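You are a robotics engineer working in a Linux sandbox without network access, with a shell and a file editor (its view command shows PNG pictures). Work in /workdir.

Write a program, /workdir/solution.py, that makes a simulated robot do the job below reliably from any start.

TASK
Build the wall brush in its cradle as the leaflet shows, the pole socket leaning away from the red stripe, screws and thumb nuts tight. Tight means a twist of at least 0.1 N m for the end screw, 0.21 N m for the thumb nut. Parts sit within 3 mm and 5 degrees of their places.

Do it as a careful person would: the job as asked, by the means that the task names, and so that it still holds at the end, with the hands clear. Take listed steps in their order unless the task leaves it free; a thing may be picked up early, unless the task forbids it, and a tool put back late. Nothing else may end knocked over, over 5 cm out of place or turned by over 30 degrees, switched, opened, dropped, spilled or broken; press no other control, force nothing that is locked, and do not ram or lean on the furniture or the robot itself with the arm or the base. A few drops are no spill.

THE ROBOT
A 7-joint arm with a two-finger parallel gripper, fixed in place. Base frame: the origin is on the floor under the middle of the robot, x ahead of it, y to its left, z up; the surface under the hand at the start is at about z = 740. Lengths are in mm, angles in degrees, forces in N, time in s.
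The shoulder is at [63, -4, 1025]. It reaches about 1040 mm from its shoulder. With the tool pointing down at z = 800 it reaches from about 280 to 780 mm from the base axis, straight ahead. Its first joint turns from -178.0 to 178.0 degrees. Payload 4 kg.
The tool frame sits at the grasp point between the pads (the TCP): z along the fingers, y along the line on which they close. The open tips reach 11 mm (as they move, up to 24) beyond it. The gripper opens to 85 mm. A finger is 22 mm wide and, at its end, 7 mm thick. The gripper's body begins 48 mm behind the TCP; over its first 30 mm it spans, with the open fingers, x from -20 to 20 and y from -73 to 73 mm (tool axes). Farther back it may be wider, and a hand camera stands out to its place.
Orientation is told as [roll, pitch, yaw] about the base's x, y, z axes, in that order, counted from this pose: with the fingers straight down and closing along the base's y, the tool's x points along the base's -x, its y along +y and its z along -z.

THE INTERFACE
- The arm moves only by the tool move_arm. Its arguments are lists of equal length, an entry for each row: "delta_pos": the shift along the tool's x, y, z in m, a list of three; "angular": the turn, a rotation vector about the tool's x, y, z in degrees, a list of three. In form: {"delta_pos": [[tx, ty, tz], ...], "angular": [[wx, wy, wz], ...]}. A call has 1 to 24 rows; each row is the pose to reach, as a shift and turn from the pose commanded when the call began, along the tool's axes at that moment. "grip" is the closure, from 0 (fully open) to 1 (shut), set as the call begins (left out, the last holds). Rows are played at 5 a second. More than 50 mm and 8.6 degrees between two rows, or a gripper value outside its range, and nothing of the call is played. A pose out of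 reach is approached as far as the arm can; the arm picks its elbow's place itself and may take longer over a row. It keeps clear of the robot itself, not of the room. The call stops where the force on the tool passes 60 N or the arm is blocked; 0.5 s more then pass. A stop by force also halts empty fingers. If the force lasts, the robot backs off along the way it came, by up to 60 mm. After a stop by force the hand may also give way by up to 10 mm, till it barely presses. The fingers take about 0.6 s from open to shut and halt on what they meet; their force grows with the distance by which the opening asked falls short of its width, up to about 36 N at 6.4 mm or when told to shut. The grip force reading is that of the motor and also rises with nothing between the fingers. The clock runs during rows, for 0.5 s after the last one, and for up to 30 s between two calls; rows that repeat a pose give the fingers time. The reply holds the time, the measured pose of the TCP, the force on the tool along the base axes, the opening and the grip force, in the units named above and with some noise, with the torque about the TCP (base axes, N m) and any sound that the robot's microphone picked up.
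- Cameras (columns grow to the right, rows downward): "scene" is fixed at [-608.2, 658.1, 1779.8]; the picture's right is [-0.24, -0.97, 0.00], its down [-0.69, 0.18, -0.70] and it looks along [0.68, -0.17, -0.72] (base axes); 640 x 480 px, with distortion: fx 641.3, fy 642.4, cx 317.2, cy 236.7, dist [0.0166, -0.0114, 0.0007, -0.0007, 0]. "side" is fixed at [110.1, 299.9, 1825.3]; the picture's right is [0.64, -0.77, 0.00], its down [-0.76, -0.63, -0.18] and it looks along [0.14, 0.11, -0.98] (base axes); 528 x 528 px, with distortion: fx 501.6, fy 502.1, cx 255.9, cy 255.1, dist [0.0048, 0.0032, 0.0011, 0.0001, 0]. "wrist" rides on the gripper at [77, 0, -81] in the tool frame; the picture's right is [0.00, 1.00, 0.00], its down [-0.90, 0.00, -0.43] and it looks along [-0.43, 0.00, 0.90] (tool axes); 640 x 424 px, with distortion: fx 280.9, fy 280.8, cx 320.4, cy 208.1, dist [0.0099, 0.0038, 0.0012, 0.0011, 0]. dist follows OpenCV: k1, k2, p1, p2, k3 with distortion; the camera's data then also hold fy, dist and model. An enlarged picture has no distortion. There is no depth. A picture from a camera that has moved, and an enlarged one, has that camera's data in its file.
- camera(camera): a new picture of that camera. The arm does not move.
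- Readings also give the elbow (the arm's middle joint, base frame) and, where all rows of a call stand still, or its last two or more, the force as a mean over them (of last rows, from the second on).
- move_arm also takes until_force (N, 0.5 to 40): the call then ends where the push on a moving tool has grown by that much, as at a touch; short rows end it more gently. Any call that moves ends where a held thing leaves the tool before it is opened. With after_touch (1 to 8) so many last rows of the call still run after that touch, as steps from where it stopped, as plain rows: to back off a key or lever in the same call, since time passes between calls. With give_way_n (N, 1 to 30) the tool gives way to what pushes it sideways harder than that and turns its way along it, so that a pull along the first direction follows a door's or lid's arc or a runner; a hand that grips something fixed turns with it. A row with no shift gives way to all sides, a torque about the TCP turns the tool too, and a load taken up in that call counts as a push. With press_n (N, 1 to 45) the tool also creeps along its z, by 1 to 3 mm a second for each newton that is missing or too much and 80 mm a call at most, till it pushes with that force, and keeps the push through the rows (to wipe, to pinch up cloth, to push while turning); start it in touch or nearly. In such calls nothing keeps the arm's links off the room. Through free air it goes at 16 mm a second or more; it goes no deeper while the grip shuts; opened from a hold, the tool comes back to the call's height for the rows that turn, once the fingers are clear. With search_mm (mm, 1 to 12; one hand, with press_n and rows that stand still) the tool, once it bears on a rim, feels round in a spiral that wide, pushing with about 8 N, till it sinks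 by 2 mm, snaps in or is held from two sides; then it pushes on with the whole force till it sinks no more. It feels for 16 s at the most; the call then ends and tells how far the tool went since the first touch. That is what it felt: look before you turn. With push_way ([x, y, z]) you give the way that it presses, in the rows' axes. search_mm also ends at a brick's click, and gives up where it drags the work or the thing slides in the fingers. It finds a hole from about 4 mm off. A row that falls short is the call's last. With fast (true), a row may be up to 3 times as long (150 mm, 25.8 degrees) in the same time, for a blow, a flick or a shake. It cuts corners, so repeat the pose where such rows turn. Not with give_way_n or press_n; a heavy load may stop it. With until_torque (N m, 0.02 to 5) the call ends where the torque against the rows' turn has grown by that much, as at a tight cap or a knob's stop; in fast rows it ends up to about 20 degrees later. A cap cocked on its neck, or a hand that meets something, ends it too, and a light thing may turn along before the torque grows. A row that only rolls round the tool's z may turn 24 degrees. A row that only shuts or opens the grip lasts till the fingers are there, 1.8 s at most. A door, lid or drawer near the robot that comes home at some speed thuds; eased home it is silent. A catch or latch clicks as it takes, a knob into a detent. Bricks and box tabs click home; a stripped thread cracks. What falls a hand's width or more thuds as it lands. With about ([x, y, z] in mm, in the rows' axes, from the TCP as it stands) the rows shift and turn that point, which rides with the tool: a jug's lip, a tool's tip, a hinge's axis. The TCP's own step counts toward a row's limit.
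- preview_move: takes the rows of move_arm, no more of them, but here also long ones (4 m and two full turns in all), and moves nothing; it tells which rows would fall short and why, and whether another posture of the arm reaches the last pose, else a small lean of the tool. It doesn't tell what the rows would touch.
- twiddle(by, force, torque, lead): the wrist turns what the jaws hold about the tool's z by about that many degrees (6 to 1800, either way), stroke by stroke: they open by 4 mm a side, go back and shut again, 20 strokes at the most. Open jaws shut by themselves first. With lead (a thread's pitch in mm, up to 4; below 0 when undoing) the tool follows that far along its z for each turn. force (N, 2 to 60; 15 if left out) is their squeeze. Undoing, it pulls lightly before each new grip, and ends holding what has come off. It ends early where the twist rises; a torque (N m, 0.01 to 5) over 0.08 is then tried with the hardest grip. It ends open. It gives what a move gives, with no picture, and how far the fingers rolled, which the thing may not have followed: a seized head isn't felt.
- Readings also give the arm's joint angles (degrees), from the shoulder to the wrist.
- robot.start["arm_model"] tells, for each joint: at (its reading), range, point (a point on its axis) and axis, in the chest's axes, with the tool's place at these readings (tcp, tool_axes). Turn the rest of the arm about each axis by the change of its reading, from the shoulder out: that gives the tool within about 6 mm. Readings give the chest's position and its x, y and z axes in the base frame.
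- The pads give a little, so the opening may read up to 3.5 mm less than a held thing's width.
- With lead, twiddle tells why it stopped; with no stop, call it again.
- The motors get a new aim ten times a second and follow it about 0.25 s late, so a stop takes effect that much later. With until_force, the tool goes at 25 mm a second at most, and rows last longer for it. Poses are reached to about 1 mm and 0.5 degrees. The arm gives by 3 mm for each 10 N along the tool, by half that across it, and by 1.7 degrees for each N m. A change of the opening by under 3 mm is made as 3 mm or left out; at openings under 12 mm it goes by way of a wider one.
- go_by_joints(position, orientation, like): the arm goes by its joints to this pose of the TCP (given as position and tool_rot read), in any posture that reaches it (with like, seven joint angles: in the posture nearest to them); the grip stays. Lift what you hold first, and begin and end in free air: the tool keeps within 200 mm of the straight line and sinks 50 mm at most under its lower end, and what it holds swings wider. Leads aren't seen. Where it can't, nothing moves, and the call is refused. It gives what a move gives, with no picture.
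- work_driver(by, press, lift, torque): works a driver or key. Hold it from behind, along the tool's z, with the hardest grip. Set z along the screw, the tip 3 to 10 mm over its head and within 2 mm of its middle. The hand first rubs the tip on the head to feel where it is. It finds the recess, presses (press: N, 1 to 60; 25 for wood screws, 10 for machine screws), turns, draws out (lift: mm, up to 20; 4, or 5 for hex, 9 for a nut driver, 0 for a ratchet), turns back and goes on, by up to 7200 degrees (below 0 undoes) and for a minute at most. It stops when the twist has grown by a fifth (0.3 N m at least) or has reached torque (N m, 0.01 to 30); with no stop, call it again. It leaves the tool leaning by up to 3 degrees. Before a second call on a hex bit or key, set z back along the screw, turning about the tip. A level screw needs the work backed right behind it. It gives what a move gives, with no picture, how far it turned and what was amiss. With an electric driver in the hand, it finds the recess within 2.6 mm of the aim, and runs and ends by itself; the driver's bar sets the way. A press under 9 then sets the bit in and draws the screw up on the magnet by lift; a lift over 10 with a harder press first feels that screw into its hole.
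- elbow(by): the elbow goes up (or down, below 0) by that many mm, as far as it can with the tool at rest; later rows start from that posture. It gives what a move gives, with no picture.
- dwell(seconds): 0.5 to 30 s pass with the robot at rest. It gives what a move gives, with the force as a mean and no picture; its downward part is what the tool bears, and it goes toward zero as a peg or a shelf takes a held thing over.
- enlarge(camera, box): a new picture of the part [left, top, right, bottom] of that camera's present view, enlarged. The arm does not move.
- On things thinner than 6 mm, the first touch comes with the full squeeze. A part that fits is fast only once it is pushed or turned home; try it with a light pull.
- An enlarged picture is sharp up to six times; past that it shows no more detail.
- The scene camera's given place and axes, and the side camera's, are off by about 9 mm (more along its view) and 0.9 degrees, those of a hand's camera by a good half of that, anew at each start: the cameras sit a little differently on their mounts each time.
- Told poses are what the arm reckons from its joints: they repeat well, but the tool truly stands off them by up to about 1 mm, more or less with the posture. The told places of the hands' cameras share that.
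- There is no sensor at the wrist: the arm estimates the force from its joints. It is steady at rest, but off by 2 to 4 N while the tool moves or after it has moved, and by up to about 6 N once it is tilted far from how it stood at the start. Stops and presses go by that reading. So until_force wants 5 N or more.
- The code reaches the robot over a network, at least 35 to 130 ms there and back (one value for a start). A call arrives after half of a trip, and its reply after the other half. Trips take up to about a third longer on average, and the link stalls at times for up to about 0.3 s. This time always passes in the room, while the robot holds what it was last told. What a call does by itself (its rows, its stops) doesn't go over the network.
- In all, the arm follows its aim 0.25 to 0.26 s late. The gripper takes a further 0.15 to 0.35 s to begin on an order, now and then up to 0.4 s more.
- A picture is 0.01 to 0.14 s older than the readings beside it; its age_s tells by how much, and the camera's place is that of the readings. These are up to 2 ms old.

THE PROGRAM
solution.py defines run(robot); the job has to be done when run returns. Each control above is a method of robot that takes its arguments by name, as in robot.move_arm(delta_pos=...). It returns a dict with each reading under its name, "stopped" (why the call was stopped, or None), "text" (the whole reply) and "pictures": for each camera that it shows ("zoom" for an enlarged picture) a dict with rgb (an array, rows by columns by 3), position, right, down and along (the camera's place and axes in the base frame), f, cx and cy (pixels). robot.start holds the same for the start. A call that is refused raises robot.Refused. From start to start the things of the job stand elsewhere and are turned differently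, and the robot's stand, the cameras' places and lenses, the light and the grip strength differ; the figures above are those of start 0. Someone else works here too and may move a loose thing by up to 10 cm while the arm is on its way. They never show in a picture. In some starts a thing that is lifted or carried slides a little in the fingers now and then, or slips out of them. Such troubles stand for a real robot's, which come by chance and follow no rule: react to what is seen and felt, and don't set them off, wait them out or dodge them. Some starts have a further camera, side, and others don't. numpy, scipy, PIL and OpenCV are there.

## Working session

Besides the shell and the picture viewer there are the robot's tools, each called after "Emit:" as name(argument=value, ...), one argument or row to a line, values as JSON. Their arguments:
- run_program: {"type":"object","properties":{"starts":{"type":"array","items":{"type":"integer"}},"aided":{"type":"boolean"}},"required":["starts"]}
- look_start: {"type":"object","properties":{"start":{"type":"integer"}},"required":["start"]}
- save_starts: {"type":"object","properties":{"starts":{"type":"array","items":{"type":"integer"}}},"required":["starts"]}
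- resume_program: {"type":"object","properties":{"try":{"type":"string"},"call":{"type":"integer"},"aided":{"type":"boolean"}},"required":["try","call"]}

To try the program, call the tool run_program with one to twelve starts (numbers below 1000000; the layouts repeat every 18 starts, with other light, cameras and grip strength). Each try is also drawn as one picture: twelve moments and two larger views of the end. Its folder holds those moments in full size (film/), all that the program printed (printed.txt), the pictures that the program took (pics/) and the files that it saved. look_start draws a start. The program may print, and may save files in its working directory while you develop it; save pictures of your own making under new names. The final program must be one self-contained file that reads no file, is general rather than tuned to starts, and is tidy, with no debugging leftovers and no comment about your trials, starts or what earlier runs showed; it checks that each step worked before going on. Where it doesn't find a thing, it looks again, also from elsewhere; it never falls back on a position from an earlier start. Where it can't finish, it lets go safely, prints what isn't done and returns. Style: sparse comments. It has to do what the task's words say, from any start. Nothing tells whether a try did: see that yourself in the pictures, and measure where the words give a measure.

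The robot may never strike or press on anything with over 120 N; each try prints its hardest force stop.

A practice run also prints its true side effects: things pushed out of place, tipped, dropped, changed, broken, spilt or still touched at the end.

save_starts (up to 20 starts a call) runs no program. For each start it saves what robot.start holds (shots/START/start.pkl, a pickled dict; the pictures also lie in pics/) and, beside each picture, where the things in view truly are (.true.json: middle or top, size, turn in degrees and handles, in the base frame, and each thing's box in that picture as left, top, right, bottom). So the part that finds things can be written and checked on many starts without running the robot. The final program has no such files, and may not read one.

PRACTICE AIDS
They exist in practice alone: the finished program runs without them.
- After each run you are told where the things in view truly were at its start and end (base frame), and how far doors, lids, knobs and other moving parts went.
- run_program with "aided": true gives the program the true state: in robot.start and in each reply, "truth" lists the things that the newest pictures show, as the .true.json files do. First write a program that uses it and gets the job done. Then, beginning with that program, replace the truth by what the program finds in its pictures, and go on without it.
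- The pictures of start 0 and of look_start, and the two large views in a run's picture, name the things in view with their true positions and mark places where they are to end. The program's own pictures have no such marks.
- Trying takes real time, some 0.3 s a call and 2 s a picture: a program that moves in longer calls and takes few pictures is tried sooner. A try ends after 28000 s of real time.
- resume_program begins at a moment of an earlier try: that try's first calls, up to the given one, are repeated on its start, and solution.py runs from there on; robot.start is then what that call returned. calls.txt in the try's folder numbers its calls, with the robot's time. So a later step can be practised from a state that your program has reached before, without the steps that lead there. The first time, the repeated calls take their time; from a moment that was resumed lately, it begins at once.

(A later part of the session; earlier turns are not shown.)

```bash
cd /workdir; cat dev/p3_*.py dev/p4_*.py dev/p5_*.py
```

```text
# ---------------------------------------------------------------- pictures

def camera_pose(picture):
    T = shift(*picture['position'])
    u, _, v = np.linalg.svd(np.array([picture['right'], picture['down'], picture['along']]).T)
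    T[:3, :3] = u @ v
    return T


class Eye:
    """The wrist camera: its told mount, the error of that mount, and how it renders the table's colour."""

    def __init__(self, arm):
        self.arm = arm
        self.whole = arm.robot.start['pictures']['wrist']
        self.told_mount = inv(arm.pose) @ camera_pose(self.whole)
        self.error = np.eye(4)
        self.balance = np.ones(3, np.float32)

    @property
    def mount(self):
        return self.told_mount @ self.error

    def pixels(self, points, tool):
        """Where points fall in the whole picture, and how deep they lie."""
        p = apply(inv(tool @ self.mount), points)
        depth = np.maximum(p[:, 2:], 1)
        return p[:, :2] / depth * self.whole['f'] + [self.whole['cx'], self.whole['cy']], depth[:, 0]

    def balance_on(self, views):
        """Scales the colours so that the table, the commonest brown, reads (130, 100, 70)."""
        rgb = np.concatenate([view.rgb[view.unveiled()][::7] for view in views])
        r, g, b = rgb.T
        brown = (r > 1.08 * g) & (r < 1.7 * g) & (r > 1.42 * b) & (g < 2 * b) & (g > 30)
        if brown.sum() < 500:
            raise Trouble('the table was not seen')
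        self.balance = (np.array([130, 100, 70]) / np.median(rgb[brown], 0)).astype(np.float32)

    def look(self, points=None):
        """A picture, enlarged on these points."""
        size = np.array(self.whole['rgb'].shape[1::-1], float)
        middle, half = size / 2, size / 2
        if points is not None:
            seen = np.clip(self.pixels(points, self.arm.pose)[0], 0, size)
            low, high = seen.min(0), seen.max(0)
            half = size / 2 * np.clip(((high - low) / size).max(), 1 / 6, 1)
            middle = np.clip((low + high) / 2, half, size - half)
        edges = [int(round(v)) for v in np.r_[middle - half, middle + half]]
        reply = self.arm.call('enlarge', camera='wrist', box=edges)
        return View(self, reply['pictures']['zoom'], self.arm.pose, self.arm.opening)


class View:
    def __init__(self, eye, picture, tool, opening):
        self.eye, self.tool, self.opening = eye, tool, opening
        self.rgb = picture['rgb'].astype(np.float32)
        self.f, self.centre = picture['f'], np.array([picture['cx'], picture['cy']])

    @property
    def camera(self):
        return self.tool @ self.eye.mount

    def colours(self):
        return self.rgb * self.eye.balance

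    def open(self):
        return self.unveiled().astype(np.float32)

    def project(self, points):
        p = apply(inv(self.camera), points)
        return p[..., :2] / np.maximum(p[..., 2:], 1) * self.f + self.centre

    def cast(self, pixels, height):
        """The points at this height that the pixels show."""
        camera = self.camera
        rays = np.c_[(np.asarray(pixels, float) - self.centre) / self.f, np.ones(len(pixels))] @ camera[:3, :3].T
        return camera[:3, 3] + rays * ((height - camera[2, 3]) / np.minimum(rays[:, 2], -0.02))[:, None]

    def inside(self, pixels, border=0.0):
        return ((pixels >= border) & (pixels <= np.array(self.rgb.shape[1::-1]) - 1 - border)).all(-1)

    def hand(self):
        return placed(self.tool, finger_boxes(self.opening) + PALM)

    def unveiled(self):
        """The pixels that the hand does not cover."""
        mask = np.ones(self.rgb.shape[:2], np.uint8)
        for solid in corners(self.hand(), 2):
            if (apply(inv(self.camera), solid)[:, 2] > 1).any():
                cv2.fillConvexPoly(mask, hull(np.clip(self.project(solid), -2e4, 2e4)).astype(np.int32), 0)
        return mask > 0


def sample(image, pixels):
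    maps = pixels.reshape(-1, pixels.shape[-2], 2).astype(np.float32)
    out = cv2.remap(image, maps[..., 0], maps[..., 1], cv2.INTER_LINEAR, borderMode=cv2.BORDER_REPLICATE)
    return out.reshape(pixels.shape[:-1] + image.shape[2:])


# ---------------------------------------------------------------- the parts

def tinted(rgb, tint):
    """Which colours are of this tint; the table counts as (130, 100, 70)."""
    r, g, b = np.moveaxis(rgb + 1.0, -1, 0)
    grey = (b > 0.69 * r) & (b < 1.15 * r)
    brown = (b > 0.38 * r) & (b < 0.66 * r) & (r < 1.7 * g)
    return {'red': lambda: (r > 2.1 * g) & (r > 45),
            'blue': lambda: (b > 1.25 * r) & (b > 35),
            'yellow': lambda: (b < 0.53 * g) & (g > 55) & (r < 1.8 * g),
            'white': lambda: grey & (g > 118),
            'dark': lambda: grey & (g < 115),
            'wood': lambda: brown & (g > 122),
            'table': lambda: brown & (g < 135),
            'steel': lambda: np.clip(((g + b) / (r + 7) - 1.25) / 0.35, 0, 1)}[tint]()


def rectangle(length, width, x=0.0, y=0.0):
    return np.array([[1, 1], [-1, 1], [-1, -1], [1, -1]]) * [length / 2, width / 2] + [x, y]


def circle(diameter, x=0.0, y=0.0):
    return polar(diameter / 2, np.arange(0, 360, 15)).T + [x, y]


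def lathe(*profile):
    """The corners of a round body, given by pairs of z and diameter."""
    return np.array([[*point, z] for z, diameter in profile for point in circle(diameter)])


def edge_points(polygon, z, side):
    """Points along the polygon, each followed by the direction that leads off the face."""
    rows = []
    for a, b in zip(polygon, np.roll(polygon, -1, 0)):
        length, along = norm(b - a), unit(b - a)
        steps = [length / 2] if length < 8 else np.linspace(2.5, length - 2.5, int(min(length / 1.8, 45)))
        rows += [[*(a + along * step), z, side * along[1], -side * along[0], 0] for step in steps]
    return np.array(rows)


class Shape:
    """A kind of part: the boxes that it fills, and its tinted top face or else the solids that make its outline."""

    def __init__(self, name, tint, top, outline, holes=(), boxes=None, period=180, veils=(), solids=()):
        self.name, self.kind, self.rest, self.fallen = name, self, np.eye(4), []
        self.tint, self.top, self.patches, self.holes, self.period = tint, top, [outline], list(holes), period
        low, high = outline.min(0), outline.max(0)
        self.boxes = boxes or [box((low[0], high[0]), (low[1], high[1]), (0, top))]
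        self.veils, self.solids = list(veils), solids
        self.radius = norm(outline).max()
        self.edges = np.concatenate([edge_points(outline, top, 1)] + [edge_points(hole, top, -1) for hole in holes])


class Fallen(Shape):
    """A part tipped over about x. Pinched across x at its spot, it is set down in the state that comes next."""

    def __init__(self, kind, rest, solids, spot, width, following=None, veils=()):
        cloud = apply(rest, np.concatenate(solids))
        low, high = cloud.min(0), cloud.max(0)
        rest = shift(*-(low + high)[:2] / 2, -low[2]) @ rest
        solids = [apply(rest, solid) for solid in solids]
        super().__init__(f'fallen {kind.name}', kind.tint, 0.65 * (high - low)[2], hull(np.concatenate(solids)), (),
                         placed(rest, kind.boxes), 360, placed(rest, veils), solids)
        self.kind, self.rest, self.patches = kind, rest, [hull(solid) for solid in solids]
        self.spot, self.width, self.following = apply(rest, spot), width, following or kind
        self.righted = self.following.rest @ inv(rest)
        kind.fallen.append(self)


SCREW_HOLES, STUDS, WINDOWS = (-136, 136), (-54, 54), (-96, -48, 0, 48, 96)
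LEDGE = 40.0
TUBE = shift(z=6) @ turn(x=-25)
TUBE_BOX = placed(TUBE, [box(15, 15, (0, 92))])
STUD_BOXES = [box((x - 4, x + 4), 4, (15, 35)) for x in STUDS]
POST_BOXES = [box((x * 125, x * 159), 34, (0, 49)) for x in (-1, 1)]
BLOCK_BOXES = [box(23, 18, (38, 48)), box(20, 15, (26, 38)), box(18, 13, (0, 26))]
HANDLE_BOX = [box(16, 14, (84, 190))]
BLADE = np.array([[x * half, y, z] for z, half in ((0, 0.9), (6, 3), (9, 3)) for x in (-1, 1) for y in (-0.45, 0.45)])
SCREW_AXIS = shift(-13, 0, 2.3) @ turn(y=82)  # the lying screw's tip, with z toward its head

CRADLE = Shape('cradle', 'red', 8.4, rectangle(170, 18, y=-34), period=360, veils=POST_BOXES,
               boxes=[box(165, 45, (0, 8))] + POST_BOXES)
FRAME = Shape('frame', 'blue', 12, rectangle(300, 50),
              [rectangle(41, 31, x) for x in WINDOWS] + [circle(6, x) for x in SCREW_HOLES])
BACK = Shape('back', 'blue', 15, rectangle(300, 50), [circle(6.8, x) for x in SCREW_HOLES], veils=STUD_BOXES,
             boxes=[box(150, 25, (0, 15))] + STUD_BOXES)
WHITE = Shape('white block', 'white', 48, rectangle(45.7, 35.7), boxes=BLOCK_BOXES)
BLACK = Shape('black block', 'dark', 48, rectangle(44.6, 34.7), boxes=BLOCK_BOXES)
YELLOW = Shape('yellow block', 'yellow', 48, rectangle(45.7, 35.7), boxes=BLOCK_BOXES)
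SOCKET = Shape('socket', 'white', 7, rectangle(140, 44), [circle(9.6, x) for x in STUDS], period=360,
               veils=TUBE_BOX + [box(19, 21, (6, 24))], boxes=[box(70, 22, (0, 7))] + TUBE_BOX)
SOCKET_SOLIDS = corners(SOCKET.boxes[:1]) + [apply(TUBE, lathe((8, d), (z, d))) for z, d in ((17, 36), (92, 30))]
NUT = Shape('thumb nut', 'dark', 17, circle(27.6), [circle(9)], period=0)
SCREW = Shape('screw', 'steel', 4.5,
              np.array([[8, 2.3], [-13, 2.3], [-13, -2.3], [8, -2.3], [8, -4.6], [12.5, -4.6], [12.5, 4.6], [8, 4.6]]),
              period=360, boxes=placed(SCREW_AXIS, [box(3, 3, (0, 21)), box(5.5, 5.5, (21, 26))]),
              solids=[apply(SCREW_AXIS, lathe((0, 3.6), (2, 5.9), (21, 5.9))),
                      apply(SCREW_AXIS, lathe((21, 10.8), (24.3, 10.8), (26, 8.6)))])
HEAD = Shape('screw head', 'steel', 0, circle(11), period=0, boxes=[box(5.5, 5.5, (-9, 0))], solids=[lathe((0, 8.6))])
UPRIGHT = Shape('upright screw', 'steel', 26, circle(10), period=0, solids=[lathe((26, 8.6))])
HEAD.kind, UPRIGHT.kind, UPRIGHT.rest, SCREW.fallen = SCREW, SCREW, inv(SCREW_AXIS), [UPRIGHT]
HOLE = Shape('screw hole', 'blue', 0, circle(11), period=0, solids=[lathe((0, 6.8))])
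DRIVER = Shape('screwdriver', 'red', 180, circle(28), period=0, boxes=HANDLE_BOX + [box(3, 3, (0, 84))],
               solids=[lathe((85, 16), (90.4, 24.8), (108.6, 22)),
                       lathe((108.6, 22), (134, 30.4), (175, 30.4), (190, 12))])
BIT = Shape('bit', 'steel', 0, circle(12), veils=[box(4, 4, (28, 90))],
            solids=[BLADE, BLADE[:, [1, 0, 2]], lathe((9, 6), (40, 6))])
TOOL_BLOCK = Shape('tool block', 'wood', 70, rectangle(105, 70), veils=placed(shift(z=6), HANDLE_BOX))
SCREW_BLOCK = Shape('screw block', 'wood', 18, rectangle(80, 36))
REST = Shape('frame rest', 'dark', 12,
             np.array([[85, 9], [-85, 9], [-85, 30], [-95, 30], [-95, -30], [-85, -30], [-85, -9],
                       [85, -9], [85, -30], [95, -30], [95, 30], [85, 30]], float),
             boxes=[box(85, 9, (0, 12)), box((85, 95), 30, (0, 12)), box((-95, -85), 30, (0, 12))])
LEAFLET = Shape('leaflet', 'white', 8, rectangle(420, 14, y=9), period=360,
                boxes=placed(turn(x=-30), [box(218, (-2, 10), (0, 310))]) + [box(218, (0, 195), (0, 6))])


def add_fallen_shapes():
    for block in (WHITE, BLACK, YELLOW):
        solids, cap, bristles = corners(BLOCK_BOXES, -0.25), (0, 0, 41), BLOCK_BOXES[2:]
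        on_side = Fallen(block, turn(x=81), solids, cap, 46, veils=bristles)
        Fallen(block, turn(x=81) @ turn(z=90), solids, cap, 36, veils=bristles)
        Fallen(block, turn(x=180), solids, (0, 0, 35), 46, on_side, bristles)
    solids = [lathe((5, 27.8), (17, 27.8)), lathe((0, 17.5), (5, 17.5))]
    on_rim = Fallen(NUT, turn(x=90), solids, (0, 0, 14), 28)
    collar_up = Fallen(NUT, turn(x=180), solids, (0, 0, 3.5), 28, on_rim)
    collar_up.solids, collar_up.period = (), 0
    collar_up.edges = np.r_[edge_points(circle(27.6), 12, 1), edge_points(circle(17.5), 17, 1)]
    for tilt in (-70, 116):
        Fallen(SOCKET, turn(x=tilt), SOCKET_SOLIDS, apply(TUBE, (0, 0, 45)), 30)
    Fallen(DRIVER, turn(x=88), DRIVER.solids, (0, 0, 142), 30)


add_fallen_shapes()


# ---------------------------------------------------------------- finding and fitting

class Plan:
    """A top-down grid over a patch of the table, onto which pictures are laid."""

    def __init__(self, middle, half, cell):
        self.middle, self.cell = middle, cell
        self.xs, self.ys = [np.arange(-h, h + cell / 2, cell) for h in half]

    def points(self, height):
        x, y = np.meshgrid(self.xs, self.ys)
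        return apply(self.middle, np.stack([x, y, np.full_like(x, height)], -1))

    def paint(self, views, height, feature):
        """The mean of a feature over the views, steep looks counting most; 0 where nothing was seen."""
        points = self.points(height)
        total, weight = np.zeros((2,) + points.shape[:2], np.float32)
        for view in views:
            pixels, rays = view.project(points), view.camera[:3, 3] - points
            w = view.inside(pixels) * sample(view.open, pixels)
            w = w * np.clip(rays[..., 2] / norm(rays), 0, 1) ** 6
            total += w * sample(feature(view).astype(np.float32), pixels)
            weight += w
        return total / (weight + 0.01)

    def stencil(self, polygons, holes, yaw, radius):
        size = int((radius + 12) / self.cell)
        image = np.zeros((2 * size + 1,) * 2, np.uint8)
        for value, group in ((255, polygons), (0, holes)):
            for polygon in group:
                corners = polygon @ turn(z=yaw)[:2, :2].T / self.cell + size
                cv2.fillPoly(image, [np.round(corners * 16).astype(np.int32)], value, cv2.LINE_4, 4)
        return image > 0

    def peaks(self, scores, yaws, apart, count):
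        """The best places as (score, pose), at least this far apart."""
        best, which = np.max(scores, 0), np.argmax(scores, 0)
        out = []
        for _ in range(count):
            row, col = np.unravel_index(best.argmax(), best.shape)
            pose = self.middle @ shift(self.xs[col], self.ys[row]) @ turn(z=yaws[which[row, col]])
            out.append((float(best[row, col]), pose))
            best[np.hypot(*np.meshgrid(self.xs - self.xs[col], self.ys - self.ys[row])) < apart] = -9
        return out

    def match(self, shape, views, count=1, allowed=True, yaws=None, raised=0.0):
        """Places where the shape's top face, and not its surroundings, shows its tint."""
        image = self.paint(views, shape.top + raised, lambda view: tinted(view.colours, shape.tint))
        if yaws is None:
            yaws = np.arange(0, shape.period or 1, min(np.degrees(1.5 * self.cell / shape.radius), 12))
        scores = []
        for yaw in yaws:
            face = self.stencil(shape.patches, shape.holes, yaw, shape.radius)
            ring = ~face & (ndimage.distance_transform_edt(~face) * self.cell < 7)
            kernel = (face / face.sum() - (2 if shape is SCREW else 1) * ring / ring.sum()).astype(np.float32)
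            scores.append(cv2.filter2D(image, -1, kernel, borderType=cv2.BORDER_REPLICATE) * allowed)
        return [(score, shift(z=raised) @ pose) for score, pose in self.peaks(scores, yaws, 24, count)]


def profiles(view, pixels, normals, reach):
    """Colours on short lines across the edges, with the steps along these lines."""
    span = int(np.ceil(reach)) + 5
    steps = np.arange(-span, span + 1.0)
    line, along = pixels[:, None] + steps[:, None] * normals[:, None], normals[:, None, ::-1] * [1, -1]
    return steps, np.mean([sample(view.colours, line + k * along) for k in (-2, -1, 0, 1, 2)], 0)


def ridges(colours):
    """How fast the colour changes, where that peaks, and the peak's offset from the step."""
    change = norm(ndimage.gaussian_filter1d(colours, 0.9, axis=1, order=1, mode='nearest'))
    before, after = np.roll(change, 1, 1), np.roll(change, -1, 1)
    peak = (change >= before) & (change > after)
    peak[:, :4] = peak[:, -4:] = False
    return change, peak, np.clip(0.5 * (after - before) / np.maximum(2 * change - before - after, 1e-6), -0.5, 0.5)


def scale_at(view, point):
    """Pixels to the millimetre."""
    return view.f / max(apply(inv(view.camera), point)[2], 30)


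def rim(view, shape, pose):
    """Points on the rim of the top face (in the part's own frame), with their normals in the picture."""
    places, outward = apply(pose, shape.edges[:, :3]), shape.edges[:, 3:] @ pose[:3, :3].T
    pixels = view.project(places)
    normals = unit(view.project(places + 0.3 * np.cross(pose[:3, 2], outward)) - pixels)[:, ::-1] * [1, -1]
    return shape.edges[:, :3], normals * np.sign(((view.project(places + 0.3 * outward) - pixels) * normals).sum(1))[:, None]


def silhouette(view, shape, pose):
    """Points on the solids (in the part's own frame) that make their outline, with their normals in the picture."""
    outlines, points, normals = [], [], []
    for solid in shape.solids:
        pixels = view.project(apply(pose, solid)).astype(np.float32)
        order = cv2.convexHull(pixels, returnPoints=False)[:, 0]
        outlines.append(pixels[order])
        ring, sides = solid[np.r_[order, order[0]]], np.roll(outlines[-1], -1, 0) - outlines[-1]
        run = np.r_[0, np.cumsum(norm(sides))]
        steps = np.arange(0.1, run[-1], max(0.03 * shape.radius * scale_at(view, pose[:3, 3]), 1.5))
        points.append(np.stack([np.interp(steps, run, column) for column in ring.T], 1))
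        normals.append(unit(sides[np.searchsorted(run, steps) - 1])[:, ::-1] * [1, -1])
    points, normals = np.concatenate(points), np.concatenate(normals)
    pixels = view.project(apply(pose, points))
    outer = np.max([inset(outline, pixels) for outline in outlines], 0) < 0.5
    return points[outer], normals[outer]


def contour(view, shape, pose, veils=()):
    """Those points of the part's rim or outline that are in sight, with their normals in the picture."""
    points, normals = (silhouette if shape.solids else rim)(view, shape, pose)
    places, eye = apply(pose, points), view.camera[:3, 3]
    seen = view.inside(view.project(places), 6) & ~hidden(eye, places, veils, 0.5)
    seen &= ~hidden(eye, places, view.hand() + placed(pose, shape.veils), 0.4 if shape.solids else 1.2)
    return points[seen], normals[seen]


def trace(view, shape, pose, reach, veils):
    """Finds the contour near where the pose puts it: (points, their pixels, their normals, number sought)."""
    points, normals = contour(view, shape, pose, veils)
    if len(points) < 4:
        return points[:0], normals[:0], normals[:0], 0
    places = apply(pose, points)
    pixels = view.project(places)
    steps, colours = profiles(view, pixels, normals, max(reach * scale_at(view, places.mean(0)), 2))
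    change, peak, offset = ridges(colours)
    within, beyond = np.roll(colours, 3, 1), np.roll(colours, -3, 1)
    contrast = norm(within - beyond) / (norm(within) + 15)
    shade = 0.8 if shape.tint in ('white', 'wood') else 1
    good = peak & tinted(within / shade, shape.tint) & (contrast > 0.1)
    good &= ~tinted(beyond / shade, shape.tint) | ((norm(beyond) < 0.88 * norm(within)) & (not shape.solids))
    good &= ~tinted(beyond, 'blue') | (shape is not CRADLE)
    good &= change > 0.3 * (change * good).max(1, keepdims=True)
    found, first = good.any(1), good.argmax(1)
    pixels = pixels + (steps[first] + offset[np.arange(len(first)), first])[:, None] * normals
    return points[found], pixels[found], normals[found], len(points)


def misses(view, pose, traced):
    points, pixels, normal, _ = traced
    return ((view.project(apply(pose, points)) - pixels) * normal).sum(1)


def solve(residuals, x, spread, cut, trust):
    """Robust least squares; x is drawn toward 0 by its spread, and residuals beyond cut do not count."""
    for _ in range(4):
        r = residuals(x)
        J = np.array([(residuals(x + 0.01 * e) - r) / 0.01 for e in np.eye(len(x))]).T
        w = trust * np.clip(1 - (r / cut) ** 2, 0, 1) ** 2
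        x = x - np.linalg.solve(J.T @ (J * w[:, None]) + np.diag(spread ** -2.0), J.T @ (w * r) + x / spread ** 2)
    return x


STANDING = (30, 30, 0.05, 0.02, 0.02, 20)
LEANING = (30, 30, 8, 15, 5, 20)
TIPPED = (30, 30, 0.3, 1.5, 0.5, 20)
PERCHED = (30, 30, 10, 6, 6, 20)


def fit(shape, pose, views, spread=STANDING, reaches=(5, 2.5, 1, 0.6), veils=(), held=False):
    """Refines a pose (in the tool's frame if held); returns it with the share of the rim that bears it out."""
    x, spread = np.zeros(6), np.r_[spread[:5], spread[5] if shape.period else 0.02]
    bases = [view.tool @ pose if held else pose for view in views]
    scales = np.array([scale_at(view, apply(base, [0, 0, shape.top])) for view, base in zip(views, bases)])
    share = 0.0
    for reach in reaches:
        traces = [trace(view, shape, base @ twist(x), reach, veils) for view, base in zip(views, bases)]
        counts = np.array([len(traced[0]) for traced in traces])
        if counts.sum() < 8:
            return pose, 0.0

        def residuals(v):
            return np.concatenate([misses(view, base @ twist(v), traced) / scale
                                   for view, base, traced, scale in zip(views, bases, traces, scales)])

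        x = solve(residuals, x, spread, np.repeat(np.maximum(1.3 * reach, 2 / scales), counts),
                  np.repeat(8 / (counts + 10) / (0.12 ** 2 + (0.3 / scales) ** 2), counts))
        close = np.abs(residuals(x)) < np.repeat(np.maximum(0.4, 0.9 / scales), counts)
        share = close.sum() / max(sum(traced[3] for traced in traces), 25)
    return pose @ twist(x), float(share)


def edge_field(view, blur):
    """How the colour changes at each pixel, as the xx, xy and yy of its structure tensor."""
    logs = cv2.GaussianBlur(np.log(view.colours + 20), None, blur)
    logs = (logs + 2 * (logs - logs.mean(2, keepdims=True))) * blur
    dy, dx = np.gradient(logs, axis=(0, 1))
    return np.stack([(dx * dx).mean(2), (dx * dy).mean(2), (dy * dy).mean(2)], -1)


def snug(shape, pose, view, spread, veils=()):
    """Moves a pose within its spread till the part's outline lies on edges; returns it with a mark from 0 to 1."""
    random, spread = np.random.default_rng(0), np.array(spread, float)
    scale, best, mark = scale_at(view, pose[:3, 3]), np.zeros(6), 0.0
    size = norm(spread * np.r_[1, 1, 1, [np.radians(shape.radius)] * 3])
    for shrink in (1, 0.3, 0.1, 0.04):
        points, normals = contour(view, shape, pose @ twist(best), veils)
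        if len(points) < 12:
            return pose, 0.0
        field = edge_field(view, max(0.05 * shrink * size * scale, 0.15 * scale, 1))
        tries = best + shrink * spread * np.r_[np.zeros((1, 6)), random.normal(0, 0.7, (3000, 6))]
        moved = points @ Rotation.from_rotvec(tries[:, 3:], degrees=True).as_matrix().transpose(0, 2, 1)
        xx, xy, yy = np.moveaxis(sample(field, view.project(apply(pose, moved + tries[:, None, :3]))), -1, 0)
        across = xx * normals[:, 0] ** 2 + 2 * xy * normals.prod(1) + yy * normals[:, 1] ** 2
        edge = np.sqrt(np.abs(across)) - np.sqrt(np.abs(xx + yy - across))
        marks = (edge / (np.abs(edge) + 0.03)).mean(1)
        winner = np.argmax(marks - 0.01 * ((tries / (spread + 1e-6)) ** 2).sum(1))
        best, mark = tries[winner], marks[winner]
    return pose @ twist(best), float(mark)


def fit_stripe(eye, views, cradle, x):
    """From the guess x, finds the camera's mounting error and the cradle's pose; returns them with a mark."""
    spread = np.array([6, 6, 6, 1, 1, 1, 30, 30, 0.1, 0.02, 0.02, 10])
    for reach in (14, 8, 4, 2, 1):
        eye.error = twist(x)
        traces = [trace(view, CRADLE, cradle @ twist(x[6:]), reach, ()) for view in views]
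        counts = [len(traced[0]) for traced in traces]
        scales = [scale_at(view, cradle[:3, 3]) for view in views]
        ends = np.concatenate([np.abs(traced[0][:, 0]) > 84 for traced in traces])

        def residuals(v):
            eye.error = twist(v)
            return np.concatenate([misses(view, cradle @ twist(v[6:]), traced) / scale
                                   for view, traced, scale in zip(views, traces, scales)])

        trust = np.repeat([30 / (count + 20) for count in counts], counts) * (1 + 3 * ends)
        x = solve(residuals, x, spread, 1.5 * reach, trust)
    close = np.abs(residuals(x)) < 0.7
    return (twist(x), cradle @ twist(x[6:])), close.mean() if close[ends].sum() > 8 else 0.0
```

```bash
cd /workdir; cat dev/p6_*.py dev/p7_*.py
```

```text
# ---------------------------------------------------------------- the chart of the table

TABLE_TOP, TALLEST = 740.0, 280.0
SURVEYS = [(560, -90), (620, 90), (500, -90)]
STOCK = {TOOL_BLOCK: 1, DRIVER: 1, BACK: 1, FRAME: 1, SOCKET: 1, YELLOW: 1, WHITE: 2, REST: 1, BLACK: 2,
         SCREW_BLOCK: 1, NUT: 2, SCREW: 2}
DRIVER_HOLE = shift(z=6)


class Thing:
    def __init__(self, shape, pose, built=False):
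        self.shape, self.pose, self.built = shape, pose, built

    @property
    def boxes(self):
        return placed(self.pose, self.shape.boxes)

    @property
    def place(self):
        return self.pose[:3, 3]


def boxes_of(things):
    return [item for thing in things for item in thing.boxes]


def find_cradle(plan, views):
    """The red stripe that has the cradle's plate beside it."""
    def plated(pose):
        return Plan(pose @ shift(y=8), (110, 25), 4).paint(
            views, 8, lambda view: tinted(view.colours, 'dark') | tinted(view.colours, 'blue')).mean()

    found = plan.match(CRADLE, views, 3)
    found += [(score, pose @ shift(y=-68) @ turn(z=180)) for score, pose in found]
    score, pose = max(found, key=lambda item: item[0] + plated(item[1]))
    if score < 0.25:
        raise Trouble('the cradle was not seen')
    return pose


def find_leaflet(cradle, views):
    plan = Plan(cradle @ shift(y=250), (420, 150), 4)
    allowed = (np.abs(plan.xs) < 200) & (np.abs(plan.ys) < 110)[:, None]
    return plan.match(LEAFLET, views, 1, allowed, np.arange(-35, 35, 1.5))[0][1]


def find_table(cradle, views):
    """The outline of the table top."""
    plan = Plan(cradle, (750, 450), 5)
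    brown = plan.paint(views, 0, lambda view: tinted(view.colours, 'table')) > 0.5
    labels = ndimage.label(ndimage.binary_closing(ndimage.binary_opening(brown), iterations=2))[0]
    largest = labels == np.bincount(labels[labels > 0], minlength=1).argmax()
    return hull(plan.points(0)[largest])


def steepest(views, point, count=3):
    seen = [view for view in views if view.inside(view.project(point), 8)
            and not hidden(view.camera[:3, 3], point[None], view.hand())[0]]
    return sorted(seen, key=lambda view: unit(point - view.camera[:3, 3])[2])[:count]


def handle_missing(hole, views):
    """Whether the views show that no screwdriver stands in this hole."""
    handle = apply(hole, [[0, 0, z] for z in (95, 110, 125, 140)])
    red = [tinted(sample(view.colours, view.project(handle)), 'red').mean() for view in steepest(views, handle[2])]
    return bool(red) and np.mean(red) < 0.5


def socket_seen(pose, view):
    """The pixels that a socket at this pose accounts for, less those that speak against it."""
    mask = np.zeros(view.open.shape, np.uint8)
    for solid in SOCKET_SOLIDS:
        cv2.fillConvexPoly(mask, hull(np.clip(view.project(apply(pose, solid)), -2e4, 2e4)).astype(np.int32), 1)
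    return ((tinted(view.colours, 'steel') - 0.6) * view.open * mask).sum()


def best_of(fits):
    return max(fits, key=lambda found: found[1])


def refine(shape, pose, views, veils=(), spread=None):
    """The pose of a loose thing near this one, and a mark from 0 to 1 for how well it is seen there."""
    views = steepest(views, apply(pose, [0, 0, shape.top]))
    if not views:
        return pose, 0.0
    if shape is SCREW:
        cell = max(0.8 / scale_at(views[0], pose[:3, 3]), 0.3)
        plan = Plan(pose, (27, 21), cell)
        allowed = np.hypot(plan.xs, plan.ys[:, None]) < 7
        score, pose = plan.match(SCREW, views, 1, allowed, np.r_[-24:25:4, 156:205:4])[0]
        if cell < 0.4:
            pose, mark = best_of(snug(SCREW, pose @ turn(z=angle), views[0], (5, 3, 0, 0, 0, 14)) for angle in (0, 180))
            return pose, min(2 * score, 1.6 * mark)
        return pose, score
    if shape is UPRIGHT:
        pose, mark = snug(shape, pose, views[0], (4, 4, 0, 0, 0, 0))
        return pose, (mark - 0.55) / 0.35
    wide = (9, 7, 5, 2.5, 1, 0.6)
    if isinstance(shape, Fallen):
        return best_of(fit(shape, pose @ turn(z=angle), views, spread or TIPPED, wide, veils)
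                       for angle in range(0, shape.period or 1, 90))
    if shape is SOCKET:
        pose = max(pose, pose @ turn(z=180), key=lambda side: sum(socket_seen(side, view) for view in views))
    if shape is FRAME or spread:
        return fit(shape, pose, views, spread or LEANING, wide, veils)
    flat = fit(shape, pose, views, veils=veils)
    if shape is BACK and flat[1] < 0.5:
        return best_of([flat, fit(shape, pose, views, LEANING, wide, veils)])
    return flat


def states(kind):
    """The ways in which this kind of part can rest on the table."""
    return {DRIVER: kind.fallen, SCREW: [UPRIGHT, SCREW]}.get(kind, [kind] + kind.fallen)


def spot(shape, plan, views, others, table, count):
    """The likeliest places of this kind of thing, as (mark, pose), best first."""
    points = plan.points(3)
    in_the_way = [thing for thing in others if not (shape is FRAME and thing.shape in (CRADLE, REST))
                  and not (shape is REST and thing.shape is FRAME)]
    allowed = (inset(table, points) > -4) & (distance(points, boxes_of(in_the_way)) > min(shape.radius / 2, 9))
    found = []
    for score, pose in plan.match(shape, views, count, allowed, raised=10.0 * (shape is FRAME)):
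        if score > 0.1:
            pose, share = refine(shape, pose, views, boxes_of(others))
            found.append(((score + share) / 2, pose))
    found.sort(key=lambda item: -item[0])
    return [item for i, item in enumerate(found) if all(gap(item[1], better[1])[0] > 12 for better in found[:i])]


def plan_around(shape, middle, reach):
    return Plan(shift(*middle), [reach + shape.radius] * 2, np.clip(shape.radius / 12, 1.5, 3))


def spot_perched(shape, middles, views, others):
    """The likeliest places, as (mark, pose), of a part that rests on other things at the height of one of the middles."""
    boxes, twins = boxes_of(others), boxes_of(thing for thing in others if thing.shape.kind is shape.kind)
    matches, found = [], []
    for middle in middles:
        plan = plan_around(shape, middle, 90)
        allowed = (distance(plan.points(0), boxes) < shape.radius) & (distance(plan.points(shape.top), twins) > 14)
        matches += plan.match(shape, views, 2, allowed)
    for score, pose in sorted(matches, key=lambda match: -match[0])[:5]:
        if score > 0.1:
            pose, share = refine(shape, pose, views, boxes, PERCHED)
            if distance(skin(placed(pose, shape.boxes), 8), twins).min() > -3:
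                found.append(((score + 2 * share) / 3, pose))
    return found


# ---------------------------------------------------------------- looking about

def surround(point, radius):
    return np.asarray(point) + radius * np.r_[np.eye(3)[:2], -np.eye(3)[:2]]


class Bench:
    """Knows what stands where, moves the hand between these things and looks for them."""

    def __init__(self, robot):
        self.arm = Arm(robot)
        self.eye = Eye(self.arm)
        self.things, self.lost, self.cradle, self.outline = [], [], None, None
        self.level, self.unknown = TABLE_TOP, TALLEST
        self.held, self.in_hand, self.sought = None, None, None
        self.arcs = itertools.islice(itertools.cycle(SURVEYS), 7)

    def others(self, *without):
        return [thing for thing in self.things if thing is not self.held and thing not in without]

    def obstacles(self, *without, sunk=0.0):
        return boxes_of(self.others(*without)) + [box(3000, 3000, (0, self.level + self.unknown - sunk))]

    @contextlib.contextmanager
    def wary(self, height):
        """Keeps the hand clear of unknown things of this height."""
        before, self.unknown = self.unknown, height
        try:
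            yield
        finally:
            self.unknown = before

    def bulk(self):
        """Points on the hand and on what it holds."""
        points = np.r_[finger_points(round(self.arm.opening)), BODY_POINTS]
        if self.held:
            points = np.r_[points, skin(placed(self.in_hand, self.held.shape.boxes), 14)]
        return points

    def travel(self, goal):
        self.arm.travel(goal, self.bulk(), self.obstacles())

    def view_of(self, shape, pose, margin=10.0):
        corners = skin(placed(pose, [(centre, half + margin) for centre, half in shape.boxes]), 40)
        return self.eye.look(corners)

    def vantage(self, point, away, skip=0):
        """A free pose from which the camera looks steeply down on the point."""
        arm, sight = self.arm, apply(turn(y=-18), UP)
        outward, now = bearing(point - arm.shoulder), yaw_and_lean(arm.pose)[0]
        choices = []
        for spin, out, side in itertools.product(range(-120, 121, 30), range(0, 50, 8), (-12, 0, 12)):
            yaw, lean = outward - 180 + spin, polar(out, outward) + polar(side, outward + 90)
            pose = tool_pose((0, 0, 0), yaw, lean)
            pose[:3, 3] = point - apply(pose, self.eye.mount[:3, 3] + away * sight)
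            slant = np.degrees(np.arccos(-(pose[:3, :3] @ sight)[2]))
            choices.append((slant + 0.3 * norm(lean) + 0.06 * abs(wrap(yaw - now)), pose))
        poses = np.array([pose for _, pose in sorted(choices, key=lambda choice: choice[0])])
        points, boxes = self.bulk(), self.obstacles()
        free = (pose for pose in poses[arm.slack(poses) > 3] if arm.clearance(pose, points, boxes)[0] > 25)
        for pose in itertools.islice(free, skip, None):
            return pose
        raise Trouble('there is no place to look from')

    def survey(self, radius=560.0, side=-90.0):
        """Pictures of the whole table, taken along an arc."""
        arm, views = self.arm, []
        bearings = self.middle + np.linspace(-42, 58, 7) * -np.sign(side)
        if abs(wrap(bearing(arm.pose[:3, 3] - arm.shoulder) - bearings[0])) > 50:
            bearings = bearings[::-1]
        for angle in bearings:
            pose = tool_pose([*(arm.shoulder[:2] + polar(radius, angle)), self.level + 340], angle + side)
            self.travel(pose)
            views.append(self.eye.look(apply(pose, [[160, -350, 340], [160, 350, 340], [-200, 0, 340]])))
        return views

    def get_bearings(self):
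        """Finds the cradle, calibrates the camera on its stripe and charts the table."""
        arm, scene = self.arm, self.arm.robot.start['pictures']['scene']
        rgb, camera = scene['rgb'].astype(float), camera_pose(scene)
        rows, cols = np.nonzero((rgb[..., 2] > 1.5 * rgb[..., 0]) & (rgb[..., 2] > 40))
        rays = np.c_[cols - scene['cx'], rows - scene['cy'], np.full(len(rows), scene['f'])] @ camera[:3, :3].T
        blue = camera[:3, 3] + rays * ((self.level + 15 - camera[2, 3]) / rays[:, 2:]) - arm.shoulder
        blue = blue[norm(blue[:, :2]) < 950]
        self.middle = bearing(np.median(blue, 0) if len(blue) > 50 else arm.pose[:3, 3] - arm.shoulder)
        arm.line(shift(z=max(self.level + 350 - arm.pose[2, 3], 1)) @ arm.pose)
        arm.raise_elbow()
        arm.mend_posture()
        for radius, side in SURVEYS:
            self.things, self.unknown, self.eye.error = [], TALLEST, np.eye(4)
            views = self.survey(radius, side)
            self.eye.balance_on(views)
            plan = Plan(shift(*arm.shoulder[:2], self.level) @ turn(z=self.middle - 90) @ shift(y=560), (600, 380), 3)
            try:
                cradle = find_cradle(plan, views)
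                self.things = [Thing(LEAFLET, find_leaflet(cradle, views)),
                               Thing(DRIVER, plan.match(DRIVER, views)[0][1])]
                self.unknown = 100.0
                cradle = self.calibrate(cradle)
            except Trouble as trouble:
                print(f'{trouble}; looking again')
                continue
            self.cradle, self.level = Thing(CRADLE, cradle, built=True), cradle[2, 3]
            self.things, self.unknown = [self.cradle], 0.0
            self.chart(views, first=True)
            return self.loose(DRIVER)
        raise Trouble('the cradle was not found')

    def calibrate(self, cradle):
        stripe, views = apply(cradle, [0, -34, 8]), []
        facing = bearing(stripe - self.arm.shoulder) - 180
        for spin, x, y, height in [(135, 0, 0, 160), (90, 0, -140, 160), (90, 0, 140, 160), (45, 0, 0, 160),
                                   (0, -110, 0, 130), (-45, 0, 0, 160), (-90, 0, 0, 260), (-135, 0, 0, 160)]:
            pose = tool_pose(stripe, facing + spin) @ shift(-x, -y, -height)
            if self.arm.slack(pose)[0] > 1 and self.arm.clearance(pose, self.bulk(), self.obstacles())[0] > 15:
                self.travel(pose)
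                views.append(self.eye.look(apply(cradle, [[x, y, 8] for x in (-125, 125) for y in (-60, 45)])))
        guesses = np.random.default_rng(0).normal(0, [3, 3, 4, 0.3, 0.3, 0, 5, 5, 0, 0, 0, 0.5], (12, 12))
        (self.eye.error, cradle), share = best_of(fit_stripe(self.eye, views, cradle, guess) for guess in guesses)
        note('calibrated', untwist(self.eye.error), untwist(cradle), share, len(views))  #dev
        if share < 0.88 or len(views) < 4:
            raise Trouble('the stripe was not seen well')
        return cradle

    def count(self, kind):
        return sum(thing.shape.kind is kind for thing in self.things)

    def misses(self, kind, pose):
        """How often this kind of thing was sought here in vain."""
        return sum(lost.shape.kind is kind and norm((lost.pose - pose)[:2, 3]) < 25 for lost in self.lost)

    def chart(self, views, first=False):
        """Replaces what is known of the loose things by what these pictures show."""
        cradle = self.cradle.pose
        self.outline = find_table(cradle, views)
        self.things = [thing for thing in self.things if thing.built or thing is self.held]
        self.things.append(Thing(LEAFLET, find_leaflet(cradle, views)))
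        for kind, count in STOCK.items():
            if kind is DRIVER and self.count(TOOL_BLOCK) and not self.count(DRIVER):
                hole = self.loose(TOOL_BLOCK).pose @ DRIVER_HOLE
                if first or not handle_missing(hole, views):
                    self.things.append(Thing(DRIVER, hole))
            for shape in states(kind):
                missing = count - self.count(kind)
                if missing > 0 and (shape is kind or not first):
                    plan = Plan(cradle @ shift(y=-20), (620, 330), 3 if shape.radius > 20 else 2)
                    found = spot(shape, plan, views, self.others(), self.outline, missing + 3)
                    note('chart', shape.name, [round(mark, 2) for mark, _ in found], *[err(shape, pose) for _, pose in found[:missing]])  #dev
                    found = sorted(((mark - 0.15 * self.misses(kind, pose), pose) for mark, pose in found),
                                   key=lambda item: -item[0])
                    least = 0.12 if shape is SCREW else 0.4 if shape is kind else 0.5
                    self.things += [Thing(shape, pose) for mark, pose in found[:missing] if mark > least]

    def chart_anew(self, reason):
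        arc = next(self.arcs, None)
        if not arc:
            raise Trouble(reason)
        with self.wary(200):
            self.chart(self.survey(*arc))

    def loose(self, kind):
        """The nearest thing of this kind that is not built in yet."""
        while not (found := [thing for thing in self.things if thing.shape.kind is kind and not thing.built]):
            self.chart_anew(f'no {kind.name} was found')
        return min(found, key=lambda thing: norm(thing.place - self.cradle.place))

    def sight(self, thing):
        """Looks at a loose thing from here; True if it is about where it was thought to be."""
        if thing.shape is DRIVER:
            return self.sight_driver(thing)
        view = self.view_of(thing.shape, thing.pose)
        pose, mark = refine(thing.shape, thing.pose, [view], boxes_of(self.others(thing)))
        note('sight', thing.shape.name, mark, untwist(inv(thing.pose) @ pose), err(thing.shape, pose), show=(view, thing.shape, pose))  #dev
        if mark > 0.45:
            thing.pose = pose
        return mark > 0.45

    def sight_driver(self, driver):
        """Looks at the tool block; True if the screwdriver stands in it."""
        if not self.sight(self.loose(TOOL_BLOCK)):
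            return False
        driver.pose = self.loose(TOOL_BLOCK).pose @ DRIVER_HOLE
        view = self.eye.look(apply(driver.pose, lathe((84, 50), (190, 50))))
        pose, share = fit(DRIVER, driver.pose, [view], (1, 1, 1, 1.5, 1.5, 0.02), (8, 5, 2, 1))
        note('standing', share, untwist(inv(driver.pose) @ pose), err(DRIVER, pose), show=(view, DRIVER, pose))  #dev
        return share > 0.25

    def recognise(self, kind, middle, reach, view, count, least):
        """The things of this kind within reach of the middle, upright or fallen, that get the least mark or more."""
        found = []
        for shape in states(kind):
            plan = plan_around(shape, [*middle[:2], self.level], reach)
            found += [(mark + 0.08 * (shape is kind), Thing(shape, pose))
                      for mark, pose in spot(shape, plan, [view], self.others(), self.outline, count)]
        found.sort(key=lambda item: -item[0])
        note('recognise', [(round(mark, 2), states(kind).index(thing.shape), thing.place[:2].round()) for mark, thing in found[:4]], show=found and (view, found[0][1].shape, found[0][1].pose))  #dev
        return [thing for mark, thing in found if mark > least]

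    def look_down(self, point, away, radius, unknown, skip=0, aside=0.0):
        """A picture from above, the hand keeping clear of unknown things of this height."""
        with self.wary(unknown):
            self.travel(self.vantage(point + aside * self.cradle.pose[:3, 0], away, skip))
        return self.eye.look(surround(point, radius))

    def seek_on_table(self, kind, middle, skip):
        away, unknown = {DRIVER: (440, 200), TOOL_BLOCK: (440, 100)}.get(kind, (340, 100))
        view = self.look_down(middle, away, 140 + kind.radius, unknown, skip)
        for found in self.recognise(kind, middle, 145, view, 4, 0.28 if kind is SCREW else 0.55)[:2]:
            if not kind.fallen:
                return found
            near = self.look_down(found.place, 190 + 1.5 * found.shape.radius, 20 + 1.7 * found.shape.radius, 50)
            for confirmed in self.recognise(kind, found.place, 25, near, 1, 0.53):
                return confirmed
        return None

    def seek_on_things(self, kind, middle):
        """Looks from two sides for a part that has landed on something."""
        tops = {thing.place[2] + thing.shape.top for thing in self.others()
                if (thing.shape in (CRADLE, BACK) or not thing.built) and distance(middle + UP * 45, thing.boxes) < 90}
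        if not tops or kind in (DRIVER, TOOL_BLOCK):
            return None
        away, found = 230 + kind.radius, []
        views = [self.look_down(middle + UP * 50, away, 80 + kind.radius, 100, aside=aside) for aside in (-65, 65)]
        middles = [[*middle[:2], z] for z in (tops if kind is SCREW else self.level + np.arange(2, 88, 12))]
        for shape in [SCREW] if kind is SCREW else states(kind):
            found += [(mark + 0.08 * (shape is kind), Thing(shape, pose))
                      for mark, pose in spot_perched(shape, middles, views, self.others())]
        found.sort(key=lambda item: -item[0])
        note('perched', [(round(mark, 2), states(kind).index(thing.shape), thing.place.round(), round(slope(thing.pose))) for mark, thing in found[:4]], found and err(found[0][1].shape, found[0][1].pose), show=found and (views[1], found[0][1].shape, found[0][1].pose))  #dev
        return next((thing for mark, thing in found if mark > (0.45 if kind is SCREW else 0.62)), None)

    def search(self, thing):
        """Looks round the place from which a thing has gone; it is forgotten if it is not there."""
        kind, middle = thing.shape.kind, np.r_[thing.place[:2], self.level]
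        self.things.remove(thing)
        found = (kind is not FRAME and self.seek_on_table(kind, middle, 0) or self.seek_on_things(kind, middle)
                 or self.seek_on_table(kind, middle, 9))
        if found:
            thing.shape, thing.pose = found.shape, found.pose
        (self.things if found else self.lost).append(thing)
```

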